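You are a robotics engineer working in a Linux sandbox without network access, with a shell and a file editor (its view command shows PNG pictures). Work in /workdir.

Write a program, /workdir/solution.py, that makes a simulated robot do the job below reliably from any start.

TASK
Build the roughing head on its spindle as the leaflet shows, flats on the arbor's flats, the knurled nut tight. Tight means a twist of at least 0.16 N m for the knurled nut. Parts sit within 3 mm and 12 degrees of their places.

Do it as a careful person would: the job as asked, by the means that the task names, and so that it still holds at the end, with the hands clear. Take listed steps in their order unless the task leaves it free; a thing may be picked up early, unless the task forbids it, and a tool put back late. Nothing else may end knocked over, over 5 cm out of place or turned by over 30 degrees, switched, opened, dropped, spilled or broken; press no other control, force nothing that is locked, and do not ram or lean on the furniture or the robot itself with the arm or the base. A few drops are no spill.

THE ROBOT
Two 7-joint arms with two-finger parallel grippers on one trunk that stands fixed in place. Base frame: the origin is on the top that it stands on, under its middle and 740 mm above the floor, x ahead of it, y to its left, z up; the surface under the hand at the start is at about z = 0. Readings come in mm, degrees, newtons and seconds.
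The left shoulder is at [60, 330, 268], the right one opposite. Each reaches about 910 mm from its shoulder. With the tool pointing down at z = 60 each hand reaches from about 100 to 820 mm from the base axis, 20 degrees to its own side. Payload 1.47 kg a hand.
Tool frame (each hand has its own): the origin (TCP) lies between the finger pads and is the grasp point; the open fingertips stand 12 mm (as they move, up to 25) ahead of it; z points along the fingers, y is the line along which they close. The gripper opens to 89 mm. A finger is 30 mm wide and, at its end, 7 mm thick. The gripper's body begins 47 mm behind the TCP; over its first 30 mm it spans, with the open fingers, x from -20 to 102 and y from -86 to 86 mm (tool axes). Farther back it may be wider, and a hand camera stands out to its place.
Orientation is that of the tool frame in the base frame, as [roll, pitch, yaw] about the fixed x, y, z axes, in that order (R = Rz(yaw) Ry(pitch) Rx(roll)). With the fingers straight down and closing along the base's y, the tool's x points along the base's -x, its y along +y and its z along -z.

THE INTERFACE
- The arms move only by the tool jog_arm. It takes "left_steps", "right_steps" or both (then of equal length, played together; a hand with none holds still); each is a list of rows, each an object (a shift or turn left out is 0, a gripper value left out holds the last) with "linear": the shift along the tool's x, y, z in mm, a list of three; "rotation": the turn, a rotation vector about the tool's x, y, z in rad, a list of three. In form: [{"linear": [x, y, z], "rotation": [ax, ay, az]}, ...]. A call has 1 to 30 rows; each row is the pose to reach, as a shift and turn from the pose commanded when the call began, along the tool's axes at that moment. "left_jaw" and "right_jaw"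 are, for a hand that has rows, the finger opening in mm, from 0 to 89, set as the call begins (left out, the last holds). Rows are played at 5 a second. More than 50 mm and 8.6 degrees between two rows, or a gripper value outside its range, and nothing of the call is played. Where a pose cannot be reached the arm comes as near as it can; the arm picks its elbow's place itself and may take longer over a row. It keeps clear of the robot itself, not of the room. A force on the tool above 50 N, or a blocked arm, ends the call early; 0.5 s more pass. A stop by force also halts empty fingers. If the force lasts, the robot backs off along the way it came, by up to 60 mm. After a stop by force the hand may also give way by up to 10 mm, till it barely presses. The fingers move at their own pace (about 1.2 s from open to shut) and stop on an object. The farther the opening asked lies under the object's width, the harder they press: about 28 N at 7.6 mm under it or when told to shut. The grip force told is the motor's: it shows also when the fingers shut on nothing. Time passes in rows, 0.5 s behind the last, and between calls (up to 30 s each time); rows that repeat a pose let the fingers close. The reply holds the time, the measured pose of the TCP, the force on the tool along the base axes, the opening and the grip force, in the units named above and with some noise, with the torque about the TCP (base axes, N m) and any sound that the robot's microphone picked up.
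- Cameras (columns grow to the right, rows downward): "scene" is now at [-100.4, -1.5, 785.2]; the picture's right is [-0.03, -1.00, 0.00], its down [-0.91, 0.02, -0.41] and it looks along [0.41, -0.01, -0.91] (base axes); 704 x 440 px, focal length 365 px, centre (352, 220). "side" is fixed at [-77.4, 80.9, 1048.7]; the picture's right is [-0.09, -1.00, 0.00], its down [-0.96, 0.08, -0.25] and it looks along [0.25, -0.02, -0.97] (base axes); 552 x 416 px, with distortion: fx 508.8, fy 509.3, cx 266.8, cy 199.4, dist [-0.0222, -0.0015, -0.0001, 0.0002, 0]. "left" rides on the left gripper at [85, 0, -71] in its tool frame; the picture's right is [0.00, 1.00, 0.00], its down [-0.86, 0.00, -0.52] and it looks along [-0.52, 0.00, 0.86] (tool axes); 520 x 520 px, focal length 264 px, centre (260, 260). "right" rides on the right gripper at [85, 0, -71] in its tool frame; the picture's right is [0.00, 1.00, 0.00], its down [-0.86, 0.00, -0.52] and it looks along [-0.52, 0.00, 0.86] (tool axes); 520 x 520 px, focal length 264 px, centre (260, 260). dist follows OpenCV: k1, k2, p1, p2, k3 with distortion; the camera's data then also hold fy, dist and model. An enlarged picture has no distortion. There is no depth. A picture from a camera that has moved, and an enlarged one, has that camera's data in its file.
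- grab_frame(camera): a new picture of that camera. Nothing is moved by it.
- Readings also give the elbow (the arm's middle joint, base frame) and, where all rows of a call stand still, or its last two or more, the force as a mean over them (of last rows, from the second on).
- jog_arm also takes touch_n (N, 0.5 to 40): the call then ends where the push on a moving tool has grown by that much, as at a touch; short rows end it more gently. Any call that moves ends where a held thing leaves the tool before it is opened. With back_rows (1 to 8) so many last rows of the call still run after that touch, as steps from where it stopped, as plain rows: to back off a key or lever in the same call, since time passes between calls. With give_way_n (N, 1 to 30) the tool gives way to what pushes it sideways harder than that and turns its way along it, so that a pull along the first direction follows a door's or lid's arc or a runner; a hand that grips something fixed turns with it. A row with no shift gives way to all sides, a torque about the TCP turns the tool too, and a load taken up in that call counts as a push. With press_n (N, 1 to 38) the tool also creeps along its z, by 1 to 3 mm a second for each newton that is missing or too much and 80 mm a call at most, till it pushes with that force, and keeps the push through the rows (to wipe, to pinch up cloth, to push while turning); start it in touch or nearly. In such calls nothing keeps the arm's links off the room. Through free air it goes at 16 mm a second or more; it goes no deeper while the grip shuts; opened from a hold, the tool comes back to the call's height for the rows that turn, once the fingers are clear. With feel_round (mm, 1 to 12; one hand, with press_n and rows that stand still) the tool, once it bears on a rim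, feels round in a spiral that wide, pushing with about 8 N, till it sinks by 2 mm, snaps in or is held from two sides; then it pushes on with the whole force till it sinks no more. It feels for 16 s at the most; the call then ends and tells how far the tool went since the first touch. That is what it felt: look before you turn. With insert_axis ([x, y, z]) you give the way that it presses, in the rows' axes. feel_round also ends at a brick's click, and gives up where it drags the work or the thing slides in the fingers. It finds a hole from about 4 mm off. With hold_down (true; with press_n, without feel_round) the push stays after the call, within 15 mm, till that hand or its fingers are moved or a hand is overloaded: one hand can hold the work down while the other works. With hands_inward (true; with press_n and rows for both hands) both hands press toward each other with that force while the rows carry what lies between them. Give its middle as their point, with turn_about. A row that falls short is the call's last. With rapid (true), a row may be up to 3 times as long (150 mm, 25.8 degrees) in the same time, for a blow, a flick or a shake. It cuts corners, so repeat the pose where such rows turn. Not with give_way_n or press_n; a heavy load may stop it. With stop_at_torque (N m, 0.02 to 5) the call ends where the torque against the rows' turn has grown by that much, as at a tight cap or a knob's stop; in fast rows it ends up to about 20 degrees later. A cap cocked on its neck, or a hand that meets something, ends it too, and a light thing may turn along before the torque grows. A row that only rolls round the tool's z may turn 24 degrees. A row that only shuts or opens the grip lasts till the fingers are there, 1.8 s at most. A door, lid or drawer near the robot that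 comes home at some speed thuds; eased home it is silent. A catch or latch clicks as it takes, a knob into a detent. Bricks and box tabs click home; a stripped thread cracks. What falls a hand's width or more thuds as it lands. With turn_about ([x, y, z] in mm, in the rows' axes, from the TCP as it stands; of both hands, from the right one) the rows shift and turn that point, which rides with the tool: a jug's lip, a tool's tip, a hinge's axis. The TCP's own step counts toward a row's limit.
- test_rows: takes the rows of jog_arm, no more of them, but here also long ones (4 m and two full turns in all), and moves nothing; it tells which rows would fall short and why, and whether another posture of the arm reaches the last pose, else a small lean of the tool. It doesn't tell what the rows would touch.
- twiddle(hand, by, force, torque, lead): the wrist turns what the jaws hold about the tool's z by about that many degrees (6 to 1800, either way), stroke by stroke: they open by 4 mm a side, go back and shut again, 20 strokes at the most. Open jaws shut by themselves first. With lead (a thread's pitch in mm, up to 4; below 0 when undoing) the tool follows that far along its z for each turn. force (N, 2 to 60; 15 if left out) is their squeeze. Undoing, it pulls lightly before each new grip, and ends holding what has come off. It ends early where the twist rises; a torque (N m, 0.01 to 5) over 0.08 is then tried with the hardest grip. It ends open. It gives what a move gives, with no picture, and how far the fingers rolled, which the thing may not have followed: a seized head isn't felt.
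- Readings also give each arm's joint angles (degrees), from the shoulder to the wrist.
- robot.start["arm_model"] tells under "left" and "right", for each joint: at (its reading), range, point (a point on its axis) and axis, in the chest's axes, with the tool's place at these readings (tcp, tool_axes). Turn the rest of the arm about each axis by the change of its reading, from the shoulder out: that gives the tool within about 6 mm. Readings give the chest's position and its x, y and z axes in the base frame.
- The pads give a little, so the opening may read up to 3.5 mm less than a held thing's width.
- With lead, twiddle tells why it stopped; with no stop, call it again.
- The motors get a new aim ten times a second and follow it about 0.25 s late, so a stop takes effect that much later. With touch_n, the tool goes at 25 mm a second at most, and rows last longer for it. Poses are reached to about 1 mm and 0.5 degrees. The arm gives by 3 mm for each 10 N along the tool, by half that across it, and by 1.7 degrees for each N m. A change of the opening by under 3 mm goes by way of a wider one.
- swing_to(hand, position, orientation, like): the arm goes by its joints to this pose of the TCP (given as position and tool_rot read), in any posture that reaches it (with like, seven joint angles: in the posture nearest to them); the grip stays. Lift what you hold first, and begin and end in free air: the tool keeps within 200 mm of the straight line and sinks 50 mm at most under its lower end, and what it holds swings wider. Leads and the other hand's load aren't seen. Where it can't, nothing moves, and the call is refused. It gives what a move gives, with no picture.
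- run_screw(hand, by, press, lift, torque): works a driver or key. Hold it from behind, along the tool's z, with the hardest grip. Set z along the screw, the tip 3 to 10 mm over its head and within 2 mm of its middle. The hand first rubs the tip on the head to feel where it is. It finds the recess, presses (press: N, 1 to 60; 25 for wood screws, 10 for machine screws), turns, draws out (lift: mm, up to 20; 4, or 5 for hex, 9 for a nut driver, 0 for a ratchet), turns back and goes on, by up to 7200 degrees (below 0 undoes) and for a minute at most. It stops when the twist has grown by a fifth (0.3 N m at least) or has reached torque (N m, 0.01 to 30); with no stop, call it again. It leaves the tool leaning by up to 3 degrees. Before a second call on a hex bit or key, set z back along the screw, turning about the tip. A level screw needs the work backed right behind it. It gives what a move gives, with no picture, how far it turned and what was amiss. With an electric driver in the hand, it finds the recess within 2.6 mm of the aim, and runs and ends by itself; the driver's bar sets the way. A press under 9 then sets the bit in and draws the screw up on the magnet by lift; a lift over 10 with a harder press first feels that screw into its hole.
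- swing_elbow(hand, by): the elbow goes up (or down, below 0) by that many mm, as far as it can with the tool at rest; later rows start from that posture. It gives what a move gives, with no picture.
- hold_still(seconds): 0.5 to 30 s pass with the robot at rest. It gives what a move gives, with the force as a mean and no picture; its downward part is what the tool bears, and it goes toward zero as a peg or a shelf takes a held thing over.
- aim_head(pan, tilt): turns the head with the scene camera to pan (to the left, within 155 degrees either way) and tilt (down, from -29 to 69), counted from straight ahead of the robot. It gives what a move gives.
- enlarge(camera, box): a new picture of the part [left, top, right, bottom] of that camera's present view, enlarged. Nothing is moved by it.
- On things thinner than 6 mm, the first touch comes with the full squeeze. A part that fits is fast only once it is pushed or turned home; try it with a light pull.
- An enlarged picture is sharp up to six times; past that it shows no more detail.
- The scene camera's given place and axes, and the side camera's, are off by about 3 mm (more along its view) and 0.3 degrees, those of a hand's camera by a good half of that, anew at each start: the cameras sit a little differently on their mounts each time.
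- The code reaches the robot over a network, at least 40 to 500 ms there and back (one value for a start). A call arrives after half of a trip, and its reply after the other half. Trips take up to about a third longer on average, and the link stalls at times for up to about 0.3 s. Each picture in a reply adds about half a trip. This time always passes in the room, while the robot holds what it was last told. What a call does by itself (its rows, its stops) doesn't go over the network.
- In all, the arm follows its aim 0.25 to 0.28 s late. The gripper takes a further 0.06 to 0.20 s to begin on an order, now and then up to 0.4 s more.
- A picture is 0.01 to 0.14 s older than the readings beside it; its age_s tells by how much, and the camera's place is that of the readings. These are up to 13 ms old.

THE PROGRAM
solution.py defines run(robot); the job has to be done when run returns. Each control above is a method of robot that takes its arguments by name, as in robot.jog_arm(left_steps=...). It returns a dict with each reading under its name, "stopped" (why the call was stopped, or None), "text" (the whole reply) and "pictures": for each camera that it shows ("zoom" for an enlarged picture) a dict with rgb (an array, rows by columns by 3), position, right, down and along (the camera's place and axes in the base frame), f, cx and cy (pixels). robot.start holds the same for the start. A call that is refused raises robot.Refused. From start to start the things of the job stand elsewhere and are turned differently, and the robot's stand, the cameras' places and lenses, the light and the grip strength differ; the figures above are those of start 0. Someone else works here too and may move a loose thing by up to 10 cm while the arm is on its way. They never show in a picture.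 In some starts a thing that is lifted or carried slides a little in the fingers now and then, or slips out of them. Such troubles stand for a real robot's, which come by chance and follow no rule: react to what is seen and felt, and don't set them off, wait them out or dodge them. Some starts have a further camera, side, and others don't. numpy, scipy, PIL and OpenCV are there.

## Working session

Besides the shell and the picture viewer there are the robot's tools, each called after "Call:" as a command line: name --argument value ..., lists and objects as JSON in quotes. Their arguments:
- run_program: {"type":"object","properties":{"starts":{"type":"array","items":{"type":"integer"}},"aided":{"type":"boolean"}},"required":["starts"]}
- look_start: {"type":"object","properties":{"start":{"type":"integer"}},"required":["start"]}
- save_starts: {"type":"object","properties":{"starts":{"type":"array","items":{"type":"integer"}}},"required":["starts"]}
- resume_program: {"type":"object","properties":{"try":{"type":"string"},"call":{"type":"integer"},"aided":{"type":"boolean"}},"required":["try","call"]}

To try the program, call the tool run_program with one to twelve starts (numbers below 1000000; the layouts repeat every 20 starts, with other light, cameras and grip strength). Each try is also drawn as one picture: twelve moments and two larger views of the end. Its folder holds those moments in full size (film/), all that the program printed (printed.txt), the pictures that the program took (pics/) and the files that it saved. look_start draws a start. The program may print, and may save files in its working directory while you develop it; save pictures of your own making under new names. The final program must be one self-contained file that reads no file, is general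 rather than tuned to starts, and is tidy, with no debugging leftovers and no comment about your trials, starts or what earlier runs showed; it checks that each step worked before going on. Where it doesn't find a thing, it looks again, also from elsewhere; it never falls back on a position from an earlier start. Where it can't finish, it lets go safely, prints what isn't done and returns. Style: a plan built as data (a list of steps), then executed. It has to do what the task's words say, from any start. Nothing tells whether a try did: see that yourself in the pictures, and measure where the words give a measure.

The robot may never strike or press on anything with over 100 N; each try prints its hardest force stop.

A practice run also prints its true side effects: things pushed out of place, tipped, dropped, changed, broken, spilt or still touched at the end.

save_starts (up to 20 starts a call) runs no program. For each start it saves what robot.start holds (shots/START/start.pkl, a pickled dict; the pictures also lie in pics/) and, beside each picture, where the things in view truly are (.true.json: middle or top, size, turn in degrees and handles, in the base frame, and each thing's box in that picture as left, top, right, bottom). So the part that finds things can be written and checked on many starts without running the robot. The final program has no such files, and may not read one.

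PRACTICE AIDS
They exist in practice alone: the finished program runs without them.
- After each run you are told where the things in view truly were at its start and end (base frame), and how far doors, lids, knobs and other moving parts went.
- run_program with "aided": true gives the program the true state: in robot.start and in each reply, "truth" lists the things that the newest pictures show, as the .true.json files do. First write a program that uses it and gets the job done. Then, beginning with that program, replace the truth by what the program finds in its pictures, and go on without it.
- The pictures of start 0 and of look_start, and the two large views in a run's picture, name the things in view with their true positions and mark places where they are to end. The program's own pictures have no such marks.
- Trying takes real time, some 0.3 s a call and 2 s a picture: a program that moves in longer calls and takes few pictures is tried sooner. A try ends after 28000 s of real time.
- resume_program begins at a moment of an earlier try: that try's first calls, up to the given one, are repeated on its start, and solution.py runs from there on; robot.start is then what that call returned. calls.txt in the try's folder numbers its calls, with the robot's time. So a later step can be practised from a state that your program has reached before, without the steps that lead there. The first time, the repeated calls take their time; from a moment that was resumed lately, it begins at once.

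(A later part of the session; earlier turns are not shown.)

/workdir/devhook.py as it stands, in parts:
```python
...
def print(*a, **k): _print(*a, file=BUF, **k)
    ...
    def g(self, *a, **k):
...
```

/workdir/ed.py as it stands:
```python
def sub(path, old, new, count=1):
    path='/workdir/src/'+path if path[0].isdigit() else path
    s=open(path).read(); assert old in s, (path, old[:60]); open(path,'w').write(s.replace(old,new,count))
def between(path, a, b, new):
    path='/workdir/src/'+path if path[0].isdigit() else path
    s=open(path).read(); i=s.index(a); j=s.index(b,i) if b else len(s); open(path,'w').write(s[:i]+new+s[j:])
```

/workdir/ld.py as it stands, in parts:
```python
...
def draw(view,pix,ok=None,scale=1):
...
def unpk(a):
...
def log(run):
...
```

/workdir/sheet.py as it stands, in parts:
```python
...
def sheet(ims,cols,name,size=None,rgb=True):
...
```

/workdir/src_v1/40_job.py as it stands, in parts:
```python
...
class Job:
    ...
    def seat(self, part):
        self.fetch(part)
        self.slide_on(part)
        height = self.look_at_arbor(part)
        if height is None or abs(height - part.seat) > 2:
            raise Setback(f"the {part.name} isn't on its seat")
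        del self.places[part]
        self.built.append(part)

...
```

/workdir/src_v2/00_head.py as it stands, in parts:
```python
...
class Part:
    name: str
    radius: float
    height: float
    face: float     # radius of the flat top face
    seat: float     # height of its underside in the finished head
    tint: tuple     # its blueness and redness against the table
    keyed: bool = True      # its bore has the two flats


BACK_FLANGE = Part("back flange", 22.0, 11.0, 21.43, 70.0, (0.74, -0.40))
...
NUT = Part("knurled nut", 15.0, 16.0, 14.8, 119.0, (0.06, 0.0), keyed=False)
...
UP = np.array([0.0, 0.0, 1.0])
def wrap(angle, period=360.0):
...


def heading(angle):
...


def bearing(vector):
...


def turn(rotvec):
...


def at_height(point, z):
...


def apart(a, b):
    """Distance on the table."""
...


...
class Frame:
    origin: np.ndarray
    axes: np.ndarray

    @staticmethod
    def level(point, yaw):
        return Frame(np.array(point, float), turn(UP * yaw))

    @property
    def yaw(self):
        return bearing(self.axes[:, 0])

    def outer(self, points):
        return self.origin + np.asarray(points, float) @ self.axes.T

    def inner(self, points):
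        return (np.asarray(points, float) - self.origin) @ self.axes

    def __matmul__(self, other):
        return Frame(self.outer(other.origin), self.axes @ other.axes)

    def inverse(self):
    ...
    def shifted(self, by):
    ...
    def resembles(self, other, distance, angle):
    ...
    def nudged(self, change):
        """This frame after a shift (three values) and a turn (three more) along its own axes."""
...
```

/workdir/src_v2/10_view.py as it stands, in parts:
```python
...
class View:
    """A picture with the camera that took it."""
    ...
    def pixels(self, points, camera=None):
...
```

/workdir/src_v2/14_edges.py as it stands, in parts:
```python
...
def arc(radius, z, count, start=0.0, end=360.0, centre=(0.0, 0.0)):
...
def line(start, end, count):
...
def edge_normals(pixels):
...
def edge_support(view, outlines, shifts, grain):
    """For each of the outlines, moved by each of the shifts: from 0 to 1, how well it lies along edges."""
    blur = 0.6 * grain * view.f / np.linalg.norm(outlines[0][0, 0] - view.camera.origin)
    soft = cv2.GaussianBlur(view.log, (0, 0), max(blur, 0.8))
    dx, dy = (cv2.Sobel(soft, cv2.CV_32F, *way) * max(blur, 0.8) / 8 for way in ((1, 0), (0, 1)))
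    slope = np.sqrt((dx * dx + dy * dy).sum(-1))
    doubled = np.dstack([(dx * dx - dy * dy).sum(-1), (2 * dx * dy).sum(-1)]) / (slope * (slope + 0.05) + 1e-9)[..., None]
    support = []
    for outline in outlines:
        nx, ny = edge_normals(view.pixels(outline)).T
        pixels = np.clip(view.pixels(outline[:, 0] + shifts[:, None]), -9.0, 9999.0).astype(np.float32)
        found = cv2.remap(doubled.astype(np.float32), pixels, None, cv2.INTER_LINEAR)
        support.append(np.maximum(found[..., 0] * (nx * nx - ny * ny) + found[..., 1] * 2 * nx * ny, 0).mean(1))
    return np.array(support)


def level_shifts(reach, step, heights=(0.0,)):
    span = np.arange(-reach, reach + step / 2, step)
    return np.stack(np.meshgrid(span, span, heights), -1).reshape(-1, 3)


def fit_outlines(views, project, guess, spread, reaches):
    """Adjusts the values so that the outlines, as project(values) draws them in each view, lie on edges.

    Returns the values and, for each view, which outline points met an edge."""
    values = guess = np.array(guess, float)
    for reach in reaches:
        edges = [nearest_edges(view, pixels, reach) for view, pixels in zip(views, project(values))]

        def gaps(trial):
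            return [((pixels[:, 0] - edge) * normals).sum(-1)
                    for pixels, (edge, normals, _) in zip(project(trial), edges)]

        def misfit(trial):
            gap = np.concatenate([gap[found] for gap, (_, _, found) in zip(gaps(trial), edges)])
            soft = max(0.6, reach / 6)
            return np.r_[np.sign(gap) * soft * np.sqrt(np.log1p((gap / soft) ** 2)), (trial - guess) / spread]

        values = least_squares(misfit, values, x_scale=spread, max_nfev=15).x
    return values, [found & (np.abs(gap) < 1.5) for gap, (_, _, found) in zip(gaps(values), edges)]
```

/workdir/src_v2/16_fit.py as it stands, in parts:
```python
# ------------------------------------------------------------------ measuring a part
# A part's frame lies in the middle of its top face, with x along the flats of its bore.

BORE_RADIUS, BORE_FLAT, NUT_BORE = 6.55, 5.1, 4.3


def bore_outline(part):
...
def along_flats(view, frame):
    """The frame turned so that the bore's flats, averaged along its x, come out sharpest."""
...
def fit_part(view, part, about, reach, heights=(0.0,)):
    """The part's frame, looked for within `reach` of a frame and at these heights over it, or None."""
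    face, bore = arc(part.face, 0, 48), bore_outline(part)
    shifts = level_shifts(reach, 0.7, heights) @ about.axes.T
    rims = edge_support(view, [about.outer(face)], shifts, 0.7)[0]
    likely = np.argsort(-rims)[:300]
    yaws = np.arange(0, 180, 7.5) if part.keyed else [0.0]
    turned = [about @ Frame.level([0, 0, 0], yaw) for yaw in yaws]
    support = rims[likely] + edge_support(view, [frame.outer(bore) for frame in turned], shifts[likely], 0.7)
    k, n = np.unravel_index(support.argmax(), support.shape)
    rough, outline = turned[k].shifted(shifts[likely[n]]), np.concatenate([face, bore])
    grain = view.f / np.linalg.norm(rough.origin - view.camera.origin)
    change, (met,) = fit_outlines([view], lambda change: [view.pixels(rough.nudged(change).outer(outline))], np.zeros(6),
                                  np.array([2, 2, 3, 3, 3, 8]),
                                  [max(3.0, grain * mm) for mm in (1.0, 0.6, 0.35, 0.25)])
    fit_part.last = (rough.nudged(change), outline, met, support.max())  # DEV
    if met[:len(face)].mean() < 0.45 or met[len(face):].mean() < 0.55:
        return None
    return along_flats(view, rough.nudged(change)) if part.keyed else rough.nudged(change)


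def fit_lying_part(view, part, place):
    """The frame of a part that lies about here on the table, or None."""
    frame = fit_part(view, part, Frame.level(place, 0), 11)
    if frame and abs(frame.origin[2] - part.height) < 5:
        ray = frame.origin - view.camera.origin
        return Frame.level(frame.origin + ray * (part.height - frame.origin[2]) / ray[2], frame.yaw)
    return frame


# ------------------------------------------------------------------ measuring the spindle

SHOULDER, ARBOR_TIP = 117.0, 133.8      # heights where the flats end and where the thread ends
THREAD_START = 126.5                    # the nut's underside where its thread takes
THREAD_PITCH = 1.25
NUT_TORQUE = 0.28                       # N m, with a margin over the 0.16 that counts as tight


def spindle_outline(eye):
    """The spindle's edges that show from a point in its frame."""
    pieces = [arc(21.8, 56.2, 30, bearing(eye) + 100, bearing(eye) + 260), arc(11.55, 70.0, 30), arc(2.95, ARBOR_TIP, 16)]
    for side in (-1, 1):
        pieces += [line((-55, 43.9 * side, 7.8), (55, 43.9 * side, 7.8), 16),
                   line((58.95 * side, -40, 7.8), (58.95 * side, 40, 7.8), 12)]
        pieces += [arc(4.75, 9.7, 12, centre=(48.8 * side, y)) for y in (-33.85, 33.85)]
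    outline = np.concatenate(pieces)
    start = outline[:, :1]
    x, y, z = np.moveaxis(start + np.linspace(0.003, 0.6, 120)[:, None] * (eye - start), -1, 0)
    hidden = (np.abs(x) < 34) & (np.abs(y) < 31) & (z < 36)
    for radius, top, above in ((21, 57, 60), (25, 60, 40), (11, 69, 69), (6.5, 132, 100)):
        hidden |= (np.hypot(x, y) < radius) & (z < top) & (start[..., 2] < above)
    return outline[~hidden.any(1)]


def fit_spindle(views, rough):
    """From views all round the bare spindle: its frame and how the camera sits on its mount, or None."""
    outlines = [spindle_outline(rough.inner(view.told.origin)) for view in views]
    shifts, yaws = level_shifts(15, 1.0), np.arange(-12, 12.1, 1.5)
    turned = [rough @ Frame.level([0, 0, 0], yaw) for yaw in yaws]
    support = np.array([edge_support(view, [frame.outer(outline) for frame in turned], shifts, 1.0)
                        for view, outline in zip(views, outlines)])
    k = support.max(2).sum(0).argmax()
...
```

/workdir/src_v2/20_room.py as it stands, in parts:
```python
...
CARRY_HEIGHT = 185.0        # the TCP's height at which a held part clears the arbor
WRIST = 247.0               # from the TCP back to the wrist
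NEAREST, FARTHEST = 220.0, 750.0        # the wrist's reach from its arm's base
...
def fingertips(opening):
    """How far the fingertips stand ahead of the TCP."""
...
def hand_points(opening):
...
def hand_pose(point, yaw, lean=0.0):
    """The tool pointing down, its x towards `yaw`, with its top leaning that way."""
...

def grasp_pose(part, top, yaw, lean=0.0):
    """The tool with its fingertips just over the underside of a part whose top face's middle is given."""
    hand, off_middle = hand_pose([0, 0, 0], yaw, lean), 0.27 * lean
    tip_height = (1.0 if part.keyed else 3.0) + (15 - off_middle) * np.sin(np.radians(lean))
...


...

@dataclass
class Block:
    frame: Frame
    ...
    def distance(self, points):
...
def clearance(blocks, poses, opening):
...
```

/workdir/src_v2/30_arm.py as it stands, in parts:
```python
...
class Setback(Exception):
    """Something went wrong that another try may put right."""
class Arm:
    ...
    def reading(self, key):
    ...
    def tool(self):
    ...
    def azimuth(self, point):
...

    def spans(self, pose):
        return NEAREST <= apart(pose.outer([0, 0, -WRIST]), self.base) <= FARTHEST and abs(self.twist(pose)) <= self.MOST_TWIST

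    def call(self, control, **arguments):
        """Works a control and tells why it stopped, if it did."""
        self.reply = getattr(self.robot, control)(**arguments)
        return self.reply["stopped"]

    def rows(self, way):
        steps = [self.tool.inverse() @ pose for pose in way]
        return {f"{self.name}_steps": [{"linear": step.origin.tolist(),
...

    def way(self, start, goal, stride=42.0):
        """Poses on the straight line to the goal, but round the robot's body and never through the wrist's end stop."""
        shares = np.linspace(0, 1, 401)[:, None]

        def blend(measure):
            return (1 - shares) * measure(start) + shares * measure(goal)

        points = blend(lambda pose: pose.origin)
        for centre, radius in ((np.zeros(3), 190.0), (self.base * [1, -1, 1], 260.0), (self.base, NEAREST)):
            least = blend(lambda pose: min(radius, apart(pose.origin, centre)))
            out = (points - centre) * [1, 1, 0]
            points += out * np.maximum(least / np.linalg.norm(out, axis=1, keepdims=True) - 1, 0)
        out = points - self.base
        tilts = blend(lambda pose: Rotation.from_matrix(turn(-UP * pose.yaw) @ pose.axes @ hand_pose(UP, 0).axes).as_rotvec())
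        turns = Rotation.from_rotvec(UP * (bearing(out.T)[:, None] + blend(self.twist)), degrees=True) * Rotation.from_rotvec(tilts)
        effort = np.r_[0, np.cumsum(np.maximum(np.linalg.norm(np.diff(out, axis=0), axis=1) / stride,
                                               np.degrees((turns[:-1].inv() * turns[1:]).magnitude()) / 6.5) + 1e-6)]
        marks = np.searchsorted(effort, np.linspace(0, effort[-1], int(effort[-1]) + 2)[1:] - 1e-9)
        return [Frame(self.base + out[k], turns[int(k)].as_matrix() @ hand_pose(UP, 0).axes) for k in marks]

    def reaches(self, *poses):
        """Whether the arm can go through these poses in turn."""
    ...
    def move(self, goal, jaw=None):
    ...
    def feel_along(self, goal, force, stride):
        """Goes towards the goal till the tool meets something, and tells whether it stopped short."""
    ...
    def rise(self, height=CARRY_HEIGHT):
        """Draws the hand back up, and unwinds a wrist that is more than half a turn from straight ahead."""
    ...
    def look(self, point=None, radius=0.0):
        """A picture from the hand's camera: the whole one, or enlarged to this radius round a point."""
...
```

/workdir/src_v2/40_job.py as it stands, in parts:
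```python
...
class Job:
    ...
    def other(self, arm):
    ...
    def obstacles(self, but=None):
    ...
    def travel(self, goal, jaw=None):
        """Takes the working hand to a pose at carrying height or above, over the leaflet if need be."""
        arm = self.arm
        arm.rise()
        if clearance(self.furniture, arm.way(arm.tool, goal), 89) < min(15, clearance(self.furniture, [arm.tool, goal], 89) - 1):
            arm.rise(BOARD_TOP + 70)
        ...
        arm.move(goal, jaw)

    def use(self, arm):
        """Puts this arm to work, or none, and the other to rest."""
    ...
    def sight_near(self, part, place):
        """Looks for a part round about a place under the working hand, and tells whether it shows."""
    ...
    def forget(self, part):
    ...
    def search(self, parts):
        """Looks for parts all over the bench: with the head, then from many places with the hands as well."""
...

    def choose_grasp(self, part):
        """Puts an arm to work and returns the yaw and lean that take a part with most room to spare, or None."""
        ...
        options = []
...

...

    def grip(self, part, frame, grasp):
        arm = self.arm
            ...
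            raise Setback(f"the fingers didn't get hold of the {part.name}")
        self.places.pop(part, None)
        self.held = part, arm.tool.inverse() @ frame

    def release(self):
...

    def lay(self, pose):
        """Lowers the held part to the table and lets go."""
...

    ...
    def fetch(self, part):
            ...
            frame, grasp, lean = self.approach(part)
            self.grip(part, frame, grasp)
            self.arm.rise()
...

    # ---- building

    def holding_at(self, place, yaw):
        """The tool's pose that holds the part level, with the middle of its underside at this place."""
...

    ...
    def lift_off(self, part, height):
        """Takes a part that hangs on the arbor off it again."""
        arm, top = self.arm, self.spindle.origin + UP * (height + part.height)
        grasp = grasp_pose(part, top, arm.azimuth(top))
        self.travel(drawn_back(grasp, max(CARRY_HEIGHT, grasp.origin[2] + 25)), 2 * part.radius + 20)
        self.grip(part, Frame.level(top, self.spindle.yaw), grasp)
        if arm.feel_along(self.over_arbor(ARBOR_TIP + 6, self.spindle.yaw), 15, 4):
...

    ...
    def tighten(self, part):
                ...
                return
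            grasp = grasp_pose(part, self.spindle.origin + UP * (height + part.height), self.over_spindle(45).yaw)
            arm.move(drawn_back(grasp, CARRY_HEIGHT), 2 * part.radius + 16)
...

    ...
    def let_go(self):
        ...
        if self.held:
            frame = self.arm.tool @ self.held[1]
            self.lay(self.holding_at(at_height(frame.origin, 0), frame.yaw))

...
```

View /workdir/v/a.png

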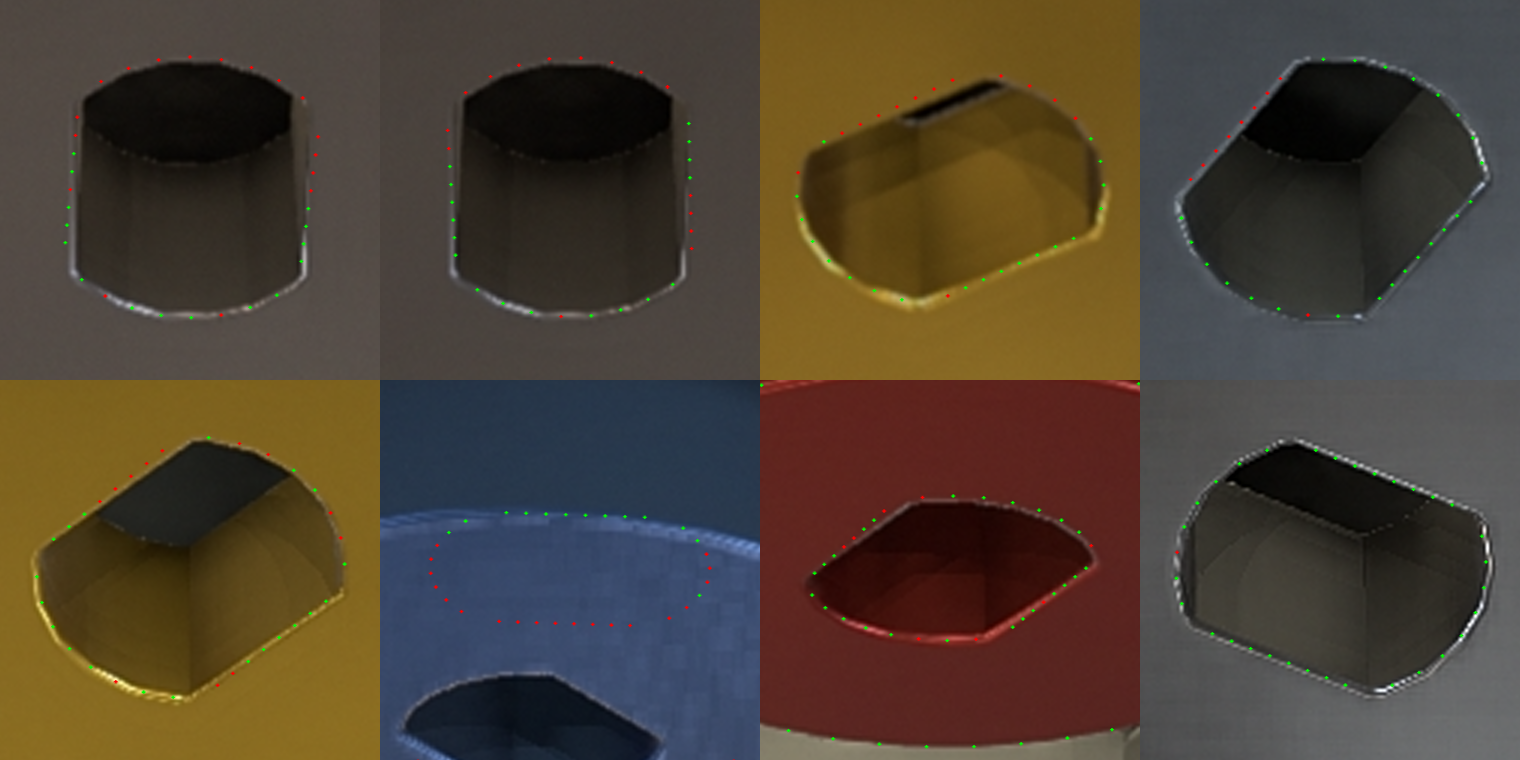

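```bash
cd /workdir && python - <<'E'
from ed import *
sub('14_edges.py','def fit_outlines(views, project, guess, spread, reaches):','def fit_outlines(views, project, guess, spread, reaches, tolerance=1.5):')
sub('14_edges.py','(np.abs(gap) < 1.5)','(np.abs(gap) < tolerance)')
sub('16_fit.py',"[max(3.0, grain * mm) for mm in (1.0, 0.6, 0.35, 0.25)])","[max(3.0, grain * mm) for mm in (1.0, 0.6, 0.35, 0.25)], max(1.5, 0.3 * grain))")
E
cat > t12.py <<'E'
from ld import *
import multiprocessing as mp, ld
def work(f):
    cv2.setNumThreads(1); out=[]
    for k,e in enumerate(pickle.load(open(f,'rb'))):
        if e[0]!='fit_part': continue
        a=unpk(e[1]); row=[f.split('/')[1],k,a[1].name[:5],e[3] is not None]
        for R,F in ((6.55,5.1),(6.47,5.02)):
            ld.BORE_RADIUS,ld.BORE_FLAT=R,F
            fit_part(*a,**e[2]); G,o,met,sup=fit_part.last
            row+=[round(met[:48].mean(),2),round(met[48:].mean(),2)]
        out.append(row)
    return out
if __name__=='__main__':
    R=sum(mp.Pool(8).map(work,sorted(glob.glob('runs/01[6-9]*/log.pkl'))),[])
    pickle.dump(R,open('v/fits.pkl','wb')); print(len(R))
    for r in R:
        if not r[3] or r[6]<0.75 or r[7]<0.75: print(*r)
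E
nproc; OMP_NUM_THREADS=1 python t12.py
```

```text
2
370
016_start8 5 back  False 0.27 0.31 0.35 0.28
017_start15 20 brass False 0.4 0.84 0.4 0.81
017_start16 44 knurl True 0.73 1.0 0.73 1.0
017_start17 21 brass False 0.27 0.75 0.33 0.56
017_start18 32 front False 0.25 0.28 0.21 0.31
018_start7 10 steel False 0.06 0.0 0.06 0.0
019_start22 37 brass False 1.0 0.88 1.0 0.88
019_start25 54 knurl False 0.67 0.62 0.67 0.62
019_start25 57 knurl False 0.65 0.19 0.65 0.19
019_start25 82 knurl False 0.23 0.31 0.23 0.31
019_start25 85 knurl False 0.25 0.38 0.25 0.38
019_start25 88 knurl False 0.23 0.47 0.23 0.47
019_start27 23 steel False 0.98 0.97 1.0 1.0
019_start27 28 steel False 1.0 0.97 0.98 1.0
019_start29 50 knurl False 0.52 1.0 0.52 1.0
019_start29 53 knurl True 0.6 1.0 0.6 1.0
019_start29 54 knurl False 0.35 0.78 0.35 0.78
019_start29 57 knurl False 0.27 0.72 0.27 0.72
019_start29 59 knurl True 0.73 1.0 0.73 1.0
019_start29 60 knurl False 0.31 0.78 0.31 0.78
019_start29 63 knurl False 0.35 0.62 0.35 0.62
019_start29 65 knurl True 0.69 1.0 0.69 1.0
019_start29 66 knurl False 0.31 0.81 0.31 0.81
019_start29 68 knurl True 0.71 1.0 0.71 1.0
019_start29 69 knurl False 0.38 0.72 0.38 0.72
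019_start29 72 knurl False 0.38 0.72 0.38 0.72
019_start32 20 back  False 0.5 0.41 0.5 0.38
019_start32 25 back  False 1.0 0.41 0.98 0.38
019_start32 106 back  False 0.92 0.53 0.96 0.5
019_start32 111 back  False 0.79 0.41 0.75 0.47
019_start37 5 back  False 0.0 0.25 0.02 0.25
019_start39 5 back  False 0.06 0.0 0.06 0.0
019_start39 71 knurl False 0.29 0.94 0.29 0.94
019_start39 76 knurl False 0.46 0.91 0.46 0.91
019_start39 82 knurl False 0.19 0.84 0.19 0.84
019_start39 87 knurl False 0.17 0.84 0.17 0.84
```

```bash
cd /workdir && python - <<'E'
from ed import *
# ---- parts
sub('00_head.py','''    keyed: bool = True      # its bore has the two flats

''','''    keyed: bool = True      # a disc with two flats in its bore and both faces alike; else the nut

    @property
    def drums(self):
        """Its cylinders as (radius, top, bottom), from its top face down; the fingers take the first."""
        if self.keyed:
            return [(self.radius, 0.0, -self.height)]
        return [(self.radius, 0.0, COLLAR_HEIGHT - self.height), (COLLAR_RADIUS, COLLAR_HEIGHT - self.height, -self.height)]

    def middle(self, frame):
        """The middle of its rim. A part's frame lies in the middle of its top face, with x along the bore's flats."""
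        return frame.outer([0, 0, self.drums[0][2] / 2])

    def lowest(self, frame):
        slope = np.hypot(*frame.axes[:2, 2])
        return min(frame.outer([0, 0, z])[2] - radius * slope for radius, *ends in self.drums for z in ends)


COLLAR_RADIUS, COLLAR_HEIGHT = 9.0, 5.0     # under the nut
''')
sub('00_head.py','COLLAR_HEIGHT = 9.0, 5.0     # under the nut\n\n','COLLAR_HEIGHT = 9.0, 5.0     # under the nut\n')
sub('00_head.py','''    def outer(self, points):''','''    @property
    def tilt(self):
        return np.degrees(np.arccos(np.clip(self.axes[2, 2], -1, 1)))

    def outer(self, points):''')
sub('16_fit.py',"# A part's frame lies in the middle of its top face, with x along the flats of its bore.\n","")
sub('16_fit.py','''    if met[:len(face)].mean() < 0.45 or met[len(face):].mean() < 0.55:
        return None
    return along_flats(view, rough.nudged(change)) if part.keyed else rough.nudged(change)
''','''    frame = rough.nudged(change)
    if met[:len(face)].mean() < 0.5 or met[len(face):].mean() < 0.65:
        return None
    if part.keyed:
        return along_flats(view, frame)
    collar = edge_support(view, [frame.outer(arc(COLLAR_RADIUS, 0, 32))], level_shifts(0.5, 0.5), 0.5).max()
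    fit_part.collar = collar  # DEV
    return frame if collar < 0.2 else None
''')
between('16_fit.py','def fit_lying_part','# ------------------------------------------------------------------ measuring the spindle','''def fit_lying_part(view, part, place):
    """The frame of a part that lies about here, flat on the table and right way up, or None."""
    frame = fit_part(view, part, Frame.level(place, 0), 11)
    if frame is None or abs(frame.origin[2] - part.height) > 5 or frame.tilt > 6:
        return None
    ray = frame.origin - view.camera.origin
    return Frame.level(frame.origin + ray * (part.height - frame.origin[2]) / ray[2], frame.yaw)


def solid_outline(part, frame, eye):
    """The edges of a part that show from a point, in the part's frame."""
    eye = frame.inner(eye)
    bore = (BORE_RADIUS + BORE_FLAT) / 2 if part.keyed else NUT_BORE
    face = 0.0 if eye[2] > 0 else -part.height
    pieces = [arc(radius, face, 14) for radius in (bore, part.face) if radius < part.radius - 3]
    for radius, top, bottom in part.drums:
        pieces += [arc(radius, z, int(radius) + 12) for z in (top, bottom)]
        for side in (-1, 1):
            edge = radius * heading(bearing(eye) + side * np.degrees(np.arccos(min(radius / apart(eye, (0, 0)), 1))))
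            pieces.append(line(at_height(edge, top), at_height(edge, bottom), int((top - bottom) / 3)))
    outline = np.concatenate(pieces)
    ray = (eye - outline[:, :1]) / np.linalg.norm(eye)
    x, y, z = np.moveaxis(outline[:, :1] + np.linspace(1, 30, 30)[:, None] * ray, -1, 0)
    hidden = sum((np.hypot(x, y) < radius) & (bottom < z) & (z < top) for radius, top, bottom in part.drums)
    return outline[~hidden.any(1)]


def fit_tumbled_part(views, part, place):
    """The frame of a part that lies, leans or stands anyhow about here, or None."""
    def outlines(frame):
        return [solid_outline(part, frame, view.camera.origin) for view in views]

    def refined(frame):
        for reaches in ((3.0, 2.0), (1.3, 0.8)):
            drawn = outlines(frame)
            grain = views[0].f / np.linalg.norm(frame.origin - views[0].camera.origin)
            change, met = fit_outlines(views, lambda change: [view.pixels(frame.nudged(change).outer(outline))
                                                              for view, outline in zip(views, drawn)],
                                       np.zeros(6), np.array([4, 4, 4, 12, 12, 0.1]), [max(3.0, grain * mm) for mm in reaches])
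            frame = frame.nudged(change)
        support = [edge_support(view, [frame.outer(outline)], level_shifts(1, 0.5), 0.8).max()
                   for view, outline in zip(views, outlines(frame))]
        return np.mean(support) * (-3 < part.lowest(frame) < 14), frame

    frames = []
    for tilt in range(0, 91 if part.keyed else 181, 15):
        for towards in np.linspace(0, 360, int(24 * np.sin(np.radians(tilt))) + 1, endpoint=False):
            frame = Frame(np.zeros(3), turn(tilt * heading(towards)))
            frames.append(frame.shifted(at_height(place - part.middle(frame), -part.lowest(frame))))
    shifts = level_shifts(24, 2.0, (0.0, 4.0, 8.0))
    support = sum(edge_support(view, [frame.outer(solid_outline(part, frame, view.camera.origin)) for frame in frames],
                               shifts, part.radius / 10) for view in views)
    fits = [refined(frames[k].shifted(shifts[support[k].argmax()])) for k in np.argsort(-support.max(1))[:6]]
    fit_tumbled_part.last = sorted(fits, key=lambda fit: -fit[0])  # DEV
    score, frame = max(fits, key=lambda fit: fit[0])
    if part.keyed and frame.tilt > 90:
        frame = frame.nudged([0, 0, -part.height, 180, 0, 0])
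    return frame if score > 0.25 else None


''')
E
cat > t13.py <<'E'
from ld import *
def pic(run,k):
    p=json.load(open(f'runs/{run}/pics/{k}_zoom.json')); p['rgb']=cv2.imread(f'runs/{run}/pics/{k}_zoom.png')[...,::-1].copy(); return View(p)
def show(views,part,frame):
    return [draw(v,v.pixels(frame.outer(solid_outline(part,frame,v.camera.origin)))[:,0]) for v in views]
if __name__=='__main__':
    ims=[]
    def lv(r,ks): 
        L=pickle.load(open(f'runs/019_start{r}/log.pkl','rb')); return [unpk(L[k][1])[0] for k in ks]
    for views,part,place in (([pic('020_start105',k) for k in (193,201)],NUT,[375,55,0]),(lv(25,(54,57)),NUT,[245,-165,0]),(lv(29,(50,53)),NUT,[150,-92,0]),(lv(32,(20,106)),BACK_FLANGE,[150,-310,0])):
        t=time.time(); f=fit_tumbled_part(views,part,np.array(place,float)); print(round(time.time()-t,1),[(round(s,2),round(g.tilt),part.middle(g).round()) for s,g in fit_tumbled_part.last[:4]])
        ims+=show(views,part,fit_tumbled_part.last[0][1])
    sheet(ims,4,'a',size=380)
E
python t13.py
```

```text
19.7 [(np.float64(0.4), 88, array([374.,  64.,  13.])), (np.float64(0.37), 50, array([379.,  66.,  21.])), (np.float64(0.35), 29, array([374.,  64.,  12.])), (np.float64(0.32), 7, array([376.,  68.,  18.]))]
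17.2 [(np.float64(0.78), 25, array([ 244., -166.,   13.])), (np.float64(0.77), 25, array([ 244., -166.,   13.])), (np.float64(0.77), 24, array([ 244., -166.,   13.])), (np.float64(0.76), 153, array([ 244., -166.,   14.]))]
15.4 [(np.float64(0.65), 179, array([156., -97.,   6.])), (np.float64(0.65), 179, array([156., -97.,   6.])), (np.float64(0.64), 179, array([156., -97.,   6.])), (np.float64(0.57), 16, array([155., -96.,  10.]))]
7.9 [(np.float64(0.79), 0, array([ 135., -310.,    5.])), (np.float64(0.79), 0, array([ 135., -310.,    5.])), (np.float64(0.71), 3, array([ 140., -310.,    7.])), (np.float64(0.51), 13, array([ 138., -310.,    7.]))]
```

View /workdir/v/a.png

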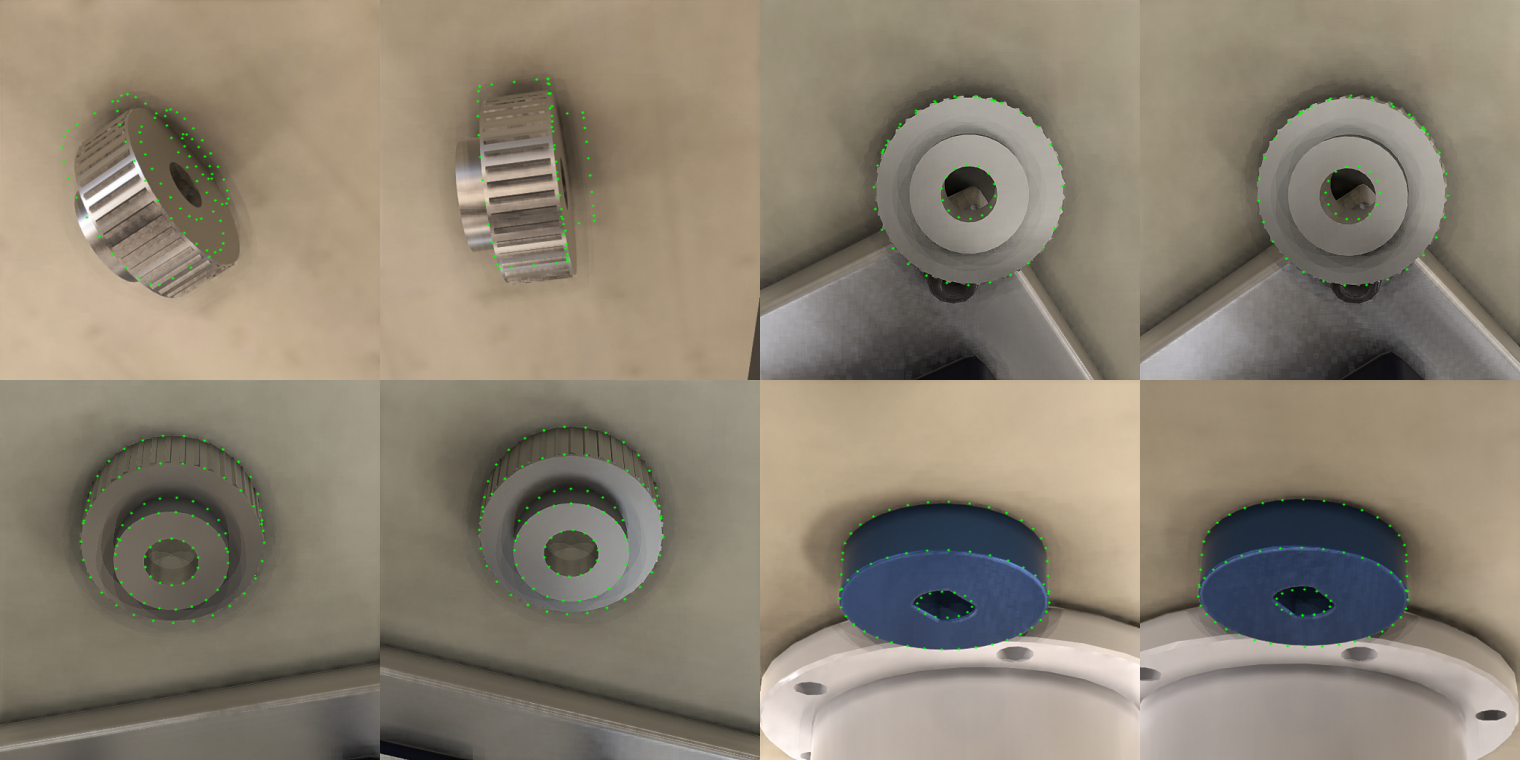

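```bash
cd /workdir && python - <<'E'
from ed import *
between('14_edges.py','    support = []\n','def level_shifts','''    doubled, support = doubled.astype(np.float32), []
    offsets = (shifts @ view.camera.axes).T[..., None].astype(np.float32)
    for outline in outlines:
        nx, ny = edge_normals(view.pixels(outline)).T.astype(np.float32)
        x, y, z = view.camera.inner(outline[:, 0]).T[:, None].astype(np.float32) + offsets
        scale, (cx, cy) = np.float32(view.f) / np.maximum(z, 10), view.centre.astype(np.float32)
        found = cv2.remap(doubled, cx + scale * x, cy + scale * y, cv2.INTER_LINEAR)
        support.append(np.maximum(found[..., 0] * (nx * nx - ny * ny) + found[..., 1] * (2 * nx * ny), 0).mean(1))
    return np.array(support)


''')
between('16_fit.py','def fit_tumbled_part','# ------------------------------------------------------------------ measuring the spindle','''def solid_merit(views, part, frames, shifts, grain):
    """For each frame, moved by each shift: how much of the pictures' edges the part would explain there."""
    merit = 0
    for view in views:
        outlines = [frame.outer(solid_outline(part, frame, view.camera.origin)) for frame in frames]
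        merit += (edge_support(view, outlines, shifts, grain) - 0.2) * np.sqrt([[len(outline) / 64] for outline in outlines])
    return merit / len(views)


def refine_solid(views, part, frame):
    grain = views[0].f / np.linalg.norm(frame.origin - views[0].camera.origin)
    for reaches in ((3.0, 2.0), (1.3, 0.8)):
        outlines = [solid_outline(part, frame, view.camera.origin) for view in views]

        def project(change):
            return [view.pixels(frame.nudged(change).outer(outline)) for view, outline in zip(views, outlines)]

        frame = frame.nudged(fit_outlines(views, project, np.zeros(6), np.array([4, 4, 4, 12, 12, 0.1]),
                                          [max(3.0, grain * mm) for mm in reaches])[0])
    return frame


def fit_tumbled_part(views, part, place):
    """The frame of a part that lies, leans or stands anyhow about here, or None."""
    frames = []
    for tilt in range(0, 91 if part.keyed else 181, 15):
        for towards in np.linspace(0, 360, int(24 * np.sin(np.radians(tilt))) + 1, endpoint=False):
            frame = Frame(np.zeros(3), turn(tilt * heading(towards)))
            frames.append(frame.shifted(at_height(place - part.middle(frame), -part.lowest(frame))))
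    shifts = level_shifts(24, 2.0, (0.0, 4.0, 8.0))
    merit = solid_merit(views, part, frames, shifts, part.radius / 10)
    frames = [refine_solid(views, part, frames[k].shifted(shifts[merit[k].argmax()])) for k in np.argsort(-merit.max(1))[:8]]
    merit = np.mean([solid_merit([view], part, frames, level_shifts(1, 0.5), 0.8).max(1) for view in views], 0)
    merit *= [-3 < part.lowest(frame) < 15 for frame in frames]
    fit_tumbled_part.last = sorted(zip(merit, frames), key=lambda fit: -fit[0])  # DEV
    frame = frames[merit.argmax()]
    if part.keyed and frame.tilt > 90:
        frame = frame.nudged([0, 0, -part.height, 180, 0, 0])
    return frame if merit.max() > 0.2 else None


''')
sub('16_fit.py','frame.tilt > 6:','frame.tilt > LEVEL:')
sub('16_fit.py','BORE_RADIUS, BORE_FLAT, NUT_BORE = 6.55, 5.1, 4.3\n','BORE_RADIUS, BORE_FLAT, NUT_BORE = 6.55, 5.1, 4.3\nLEVEL = 6.0     # a part that tilts by less lies flat\n')

# ---- room
between('20_room.py','def grasp_pose','@dataclass\nclass Block','''def grasp_pose(part, frame, yaw, lean=0.0):
    """The tool with its fingertips round a part's rim, just clear of what the part rests on."""
    hand, middle = hand_pose([0, 0, 0], yaw, lean), part.middle(frame)
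    off_middle = lean * (0.27 if frame.tilt < LEVEL else 0.1)
    tip_height = max(part.lowest(frame) + 1 + (15 - abs(off_middle)) * np.sin(np.radians(abs(lean))),
                     middle[2] - (2.5 if LEVEL < abs(wrap(frame.tilt, 180)) < 45 else 7.5))
    return hand.shifted(at_height(middle, tip_height) - hand.outer([off_middle, 0, fingertips(2 * part.radius)]))


def slant(held):
    """How far the axis of a part, given in the tool's frame, is turned from upright towards the tool's x."""
    return wrap(np.degrees(np.arctan2(held.axes[0, 2], -held.axes[2, 2])) - 45) + 45


def laying_lean(held):
    """The tool's lean that puts a held part down so that it settles right way up, or else stands on its rim."""
    turned = slant(held)
    if abs(turned) < 65:
        return np.clip(-turned, -40, 40)
    return np.clip(np.copysign(90, turned) - turned, -72, 40)


def drawn_back(pose, height):
    """The pose drawn back along the fingers, but never at a flat angle, till the TCP is at this height."""
    way = at_height(pose.axes[:, 2], min(pose.axes[2, 2], -1.6 * apart(pose.axes[:, 2], (0, 0))))
    return pose.shifted(way * (height - pose.origin[2]) / way[2])


''')

# ---- arm
between('30_arm.py','    def spans(self, pose):','    def call(','''    def spans(self, pose):
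        """Whether a pose lies in the arm's range, and neither straight behind its base nor beyond the trunk."""
        wrist = pose.outer([0, 0, -WRIST])
        for point in (pose.origin, wrist):
            inward = -self.side * self.azimuth(point)
            if abs(inward) > 160 or 95 < inward < 120 and apart(point, self.base) > 260:
                return False
        return NEAREST <= apart(wrist, self.base) <= FARTHEST and abs(self.twist(pose)) <= self.MOST_TWIST

''')
between('30_arm.py','    def way(self, start, goal','        for centre, radius in','''    def way(self, start, goal, stride=42.0):
        """Poses that lead to the goal. Between front and back they pass the gap between the trunk and the arm's base."""
        trunk, heights = self.azimuth(np.zeros(3)), (start.origin[2], goal.origin[2])
        if (self.azimuth(start.origin) - trunk) * (self.azimuth(goal.origin) - trunk) > 0 or min(heights) < CARRY_HEIGHT - 10:
            return self.stretch(start, goal, stride)
        gap = hand_pose(self.base + 175 * heading(trunk) + UP * np.mean(heights), trunk + 60 * self.side)
        return self.stretch(start, gap, stride) + self.stretch(gap, goal, stride)

    def stretch(self, start, goal, stride):
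        """Poses on the straight line to the goal, but round the robot's body and never through a joint's end stop."""
        shares = np.linspace(0, 1, 401)[:, None]

        def blend(measure):
            return (1 - shares) * measure(start) + shares * measure(goal)

        sweep = self.azimuth(goal.origin) - self.azimuth(start.origin)
        bend = max(abs(sweep) / 140, 1.0)
        chord = (1 - shares) * apart(start.origin, self.base) * heading(0.0) + shares * apart(goal.origin, self.base) * heading(sweep / bend)
        points = self.base + np.linalg.norm(chord, axis=1, keepdims=True) * heading(self.azimuth(start.origin) + bend * bearing(chord.T))
        points += UP * blend(lambda pose: pose.origin[2])
''')
sub('30_arm.py',"((np.zeros(3), 190.0), (self.base * [1, -1, 1], 260.0), (self.base, NEAREST))","((np.zeros(3), 190.0), (self.base * [1, -1, 1], 260.0), (self.base, NEAREST), (np.zeros(3), 150.0))")

# ---- job
between('40_job.py','    def choose_grasp','    def grip(','''    def choose_grasp(self, part, frame):
        """Puts an arm to work and returns the yaw and lean that take a part with most room to spare, or None."""
        place, blocks, opening = frame.origin, self.obstacles(but=part), 2 * part.radius + 20
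        leans = (0, 8, 14, 20) if frame.tilt > 120 else (0, 8, 14, 20, 26, 32)
        if frame.tilt > LEVEL:
            leans += tuple(-lean for lean in leans[1:])
        options = []
        for arm, lean, twist in product(self.arms, leans, range(-140, 141, 10)):
            yaw = arm.azimuth(place) + twist
            pose = grasp_pose(part, frame, yaw, lean)
            if not arm.spans(pose) or abs(pose.axes[:, 1] @ frame.axes[:, 2]) > 0.11:
                continue
            room = clearance(blocks, [pose, drawn_back(pose, 100), drawn_back(pose, CARRY_HEIGHT)], opening)
            if room > -3:
                crowding = max(20 - room, 0) / 2 + max(6 - room, 0) * 3 + max(280 - apart(place, self.other(arm).base), 0) / 8
                detour = abs(slant(pose.inverse() @ frame)) / 3 + 12 * (frame.tilt < LEVEL and (arm is not self.fitter or lean > 0))
                repeats = sum(pose.resembles(tried, 12, 25) for tried in self.tried_grasps)
                options.append((abs(twist) / 30 + crowding + detour + 6 * repeats, arm, yaw, lean, pose))
        for _, arm, yaw, lean, pose in sorted(options, key=lambda option: option[0])[:80]:
            self.use(arm)
            if arm.reaches(drawn_back(pose, CARRY_HEIGHT), pose):
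                self.tried_grasps.append(pose)
                return yaw, lean
        return None

    def hover(self, part, frame):
        """Brings an open hand high over a part. Returns the yaw and lean of the grasp, or None if there is none."""
        choice = self.choose_grasp(part, frame)
        if choice:
            self.travel(drawn_back(grasp_pose(part, frame, *choice), CARRY_HEIGHT), 2 * part.radius + 20)
        return choice

    def sink_towards(self, grasp):
        self.arm.move(drawn_back(grasp, grasp.origin[2] + 50))

    def look_round(self, part, place):
        """The frame of a part that may have tumbled, from three pictures taken high over it, or None."""
        arm, start = self.arm, self.arm.tool
        views, blocks = [arm.look(place, part.radius + 30)], self.obstacles(but=part)
        for roll, shift in ((50, 0), (-50, 0), (0, 60), (0, -60), (90, 0), (-90, 0)):
            pose = start.nudged([0, shift, 0, 0, 0, roll])
            if len(views) < 3 and arm.spans(pose) and clearance(blocks, [pose], arm.reading("opening")) > 12 and arm.reaches(pose):
                arm.move(pose)
                views.append(arm.look(place, part.radius + 30))
        return fit_tumbled_part(views, part, place)

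    def has_moved(self, part, place):
        return self.sight_near(part, place) and apart(place, self.places[part]) > 15

    def approach(self, part):
        """Brings a hand just over a part, wherever and however that now lies. Returns its frame and the grasp's yaw and lean."""
        for _ in range(8):
            if part not in self.places:
                self.search([part])
            place = self.places[part]
            choice = self.hover(part, Frame.level(place, 0))
            if choice:
                if self.has_moved(part, place):
                    continue
                place = self.places[part]
                self.sink_towards(grasp_pose(part, Frame.level(place, 0), *choice))
                frame = fit_lying_part(self.arm.look(place, part.face + 16), part, place)
                if frame:
                    return frame, choice
                self.arm.rise()
                if self.has_moved(part, place):
                    continue
                frame = self.look_round(part, place)
                choice = frame and self.hover(part, frame)
            if choice:
                self.sink_towards(grasp_pose(part, frame, *choice))
                return frame, choice
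            self.forget(part)
        raise Setback(f"no hand gets a clear view of the {part.name}")

''')
between('40_job.py','    def lay(self, pose):','    # ---- building','''    def resting_at(self, spot, yaw):
        """The tool's pose at which the held part, or else a fingertip, meets the table with the part over this spot."""
        part, frame = self.held
        hand = hand_pose([0, 0, 0], yaw, laying_lean(frame))
        lowest = min(part.lowest(hand @ frame), hand.outer(hand_points(2 * part.radius))[:, 2].min())
        return hand.shifted(at_height(spot - part.middle(hand @ frame), -lowest))

    def lay(self, pose):
        """Lowers the held part to the table and lets go."""
        arm, (part, frame) = self.arm, self.held
        arm.feel_along(pose.shifted(-UP * 1.0), 4, 3)
        self.places[part] = at_height(part.middle(arm.tool @ frame), part.height)
        self.release()
        arm.rise()

    def set_down(self):
        """Puts the held part on a free spot where the fitting arm can take it from straight above."""
        arm, (part, frame) = self.arm, self.held
        twists = range(-90, 91, 30) if laying_lean(frame) > -45 else (-120, -100, -80, 80, 100, 120)
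        blocks, options = self.obstacles(but=part), []
        for spot in [self.spindle.origin + radius * heading(angle) for radius in (130, 170, 210) for angle in range(0, 360, 15)]:
            if 270 < apart(spot, self.fitter.base) < 650 and spot[0] > 150 and abs(spot[1]) < 330 \\
                    and min(apart(spot, other.base) for other in self.arms) > 260 and self.leaflet.inner(spot)[0] < -90:
                room = min(block.distance(spot) for block in blocks) - part.radius
                for twist in twists:
                    pose = self.resting_at(spot, arm.azimuth(spot) + twist)
                    space = clearance(blocks, [pose, drawn_back(pose, 100), drawn_back(pose, CARRY_HEIGHT)], 2 * part.radius + 20)
                    if arm.spans(pose) and space > 5:
                        options.append((apart(spot, arm.tool.origin) / 20 + abs(twist) / 30 - min(room, 50) - min(space, 25), pose))
        for _, pose in sorted(options, key=lambda option: option[0])[:30]:
            if arm.reaches(drawn_back(pose, CARRY_HEIGHT), pose):
                self.travel(drawn_back(pose, CARRY_HEIGHT))
                arm.move(pose.shifted(UP * 25))
                return self.lay(pose)
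        raise Setback(f"there is no room to put the {part.name} down")

    def fetch(self, part):
        """Ends with the part right way up in the fitting hand, held from straight above."""
        for _ in range(6):
            frame, (yaw, lean) = self.approach(part)
            self.grip(part, frame, grasp_pose(part, frame, yaw, lean))
            self.arm.rise()
            if self.arm is self.fitter and not lean and frame.tilt < LEVEL:
                return
            self.set_down()
        raise Setback(f"the {part.name} doesn't come to lie where the fitting arm can take it")

''')
sub('40_job.py','''        arm, top = self.arm, self.spindle.origin + UP * (height + part.height)
        grasp = grasp_pose(part, top, arm.azimuth(top))''','''        arm, frame = self.arm, self.spindle.shifted(UP * (height + part.height))
        grasp = grasp_pose(part, frame, arm.azimuth(frame.origin))''')
sub('40_job.py','self.grip(part, Frame.level(top, self.spindle.yaw), grasp)','self.grip(part, frame, grasp)')
sub('40_job.py','grasp_pose(part, self.spindle.origin + UP * (height + part.height), self','grasp_pose(part, self.spindle.shifted(UP * (height + part.height)), self')
sub('40_job.py','''            frame = self.arm.tool @ self.held[1]
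            self.lay(self.holding_at(at_height(frame.origin, 0), frame.yaw))''','''            self.lay(self.resting_at((self.arm.tool @ self.held[1]).origin, self.arm.tool.yaw))''')
sub('40_job.py','''        arm = self.arm
        if arm.feel_along(grasp, 7, 8)''','''        arm, self.places[part] = self.arm, at_height(part.middle(frame), part.height)
        if arm.feel_along(grasp, 7, 8)''')
sub('40_job.py','self.places.pop(part, None)\n        self.held','del self.places[part]\n        self.held')
E
grep -n "def grip" -A14 src/40_job.py; python t13.py
```

```text
273:    def grip(self, part, frame, grasp):
274-        arm, self.places[part] = self.arm, at_height(part.middle(frame), part.height)
275-        if arm.feel_along(grasp, 7, 8) in (None, FELL_SHORT) and arm.tool.origin[2] > grasp.origin[2] + 3:
276-            arm.feel_along(grasp, 7, 4)
277-        if arm.tool.origin[2] > grasp.origin[2] + 3.5:
278-            raise Setback(f"the fingers didn't get down round the {part.name}")
279-        arm.settle(grasp, 1.2)
280-        if not -4.5 < arm.set_jaw(2 * part.radius - 12) - 2 * part.radius < 2:
281-            raise Setback(f"the fingers didn't get hold of the {part.name}")
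282-        del self.places[part]
283-        self.held = part, arm.tool.inverse() @ frame
284-
285-    def release(self):
286-        part, self.held = self.held[0], None
287-        self.arm.set_jaw(2 * part.radius + 16)
10.0 [(np.float64(0.22), 88, array([374.,  64.,  13.])), (np.float64(0.2), 160, array([373.,  62.,  10.])), (np.float64(0.2), 141, array([375.,  60.,  12.])), (np.float64(0.18), 163, array([375.,  63.,   9.]))]
10.7 [(np.float64(0.61), 153, array([ 244., -166.,   14.])), (np.float64(0.59), 153, array([ 244., -166.,   14.])), (np.float64(0.58), 154, array([ 243., -166.,   14.])), (np.float64(0.57), 152, array([ 243., -166.,   14.]))]
11.6 [(np.float64(0.54), 179, array([156., -97.,   6.])), (np.float64(0.54), 179, array([156., -97.,   6.])), (np.float64(0.53), 179, array([156., -97.,   6.])), (np.float64(0.53), 179, array([156., -97.,   6.]))]
6.2 [(np.float64(0.62), 0, array([ 135., -310.,    5.])), (np.float64(0.62), 0, array([ 135., -310.,    5.])), (np.float64(0.56), 2, array([ 137., -310.,    6.])), (np.float64(0.32), 13, array([ 138., -310.,    8.]))]
```

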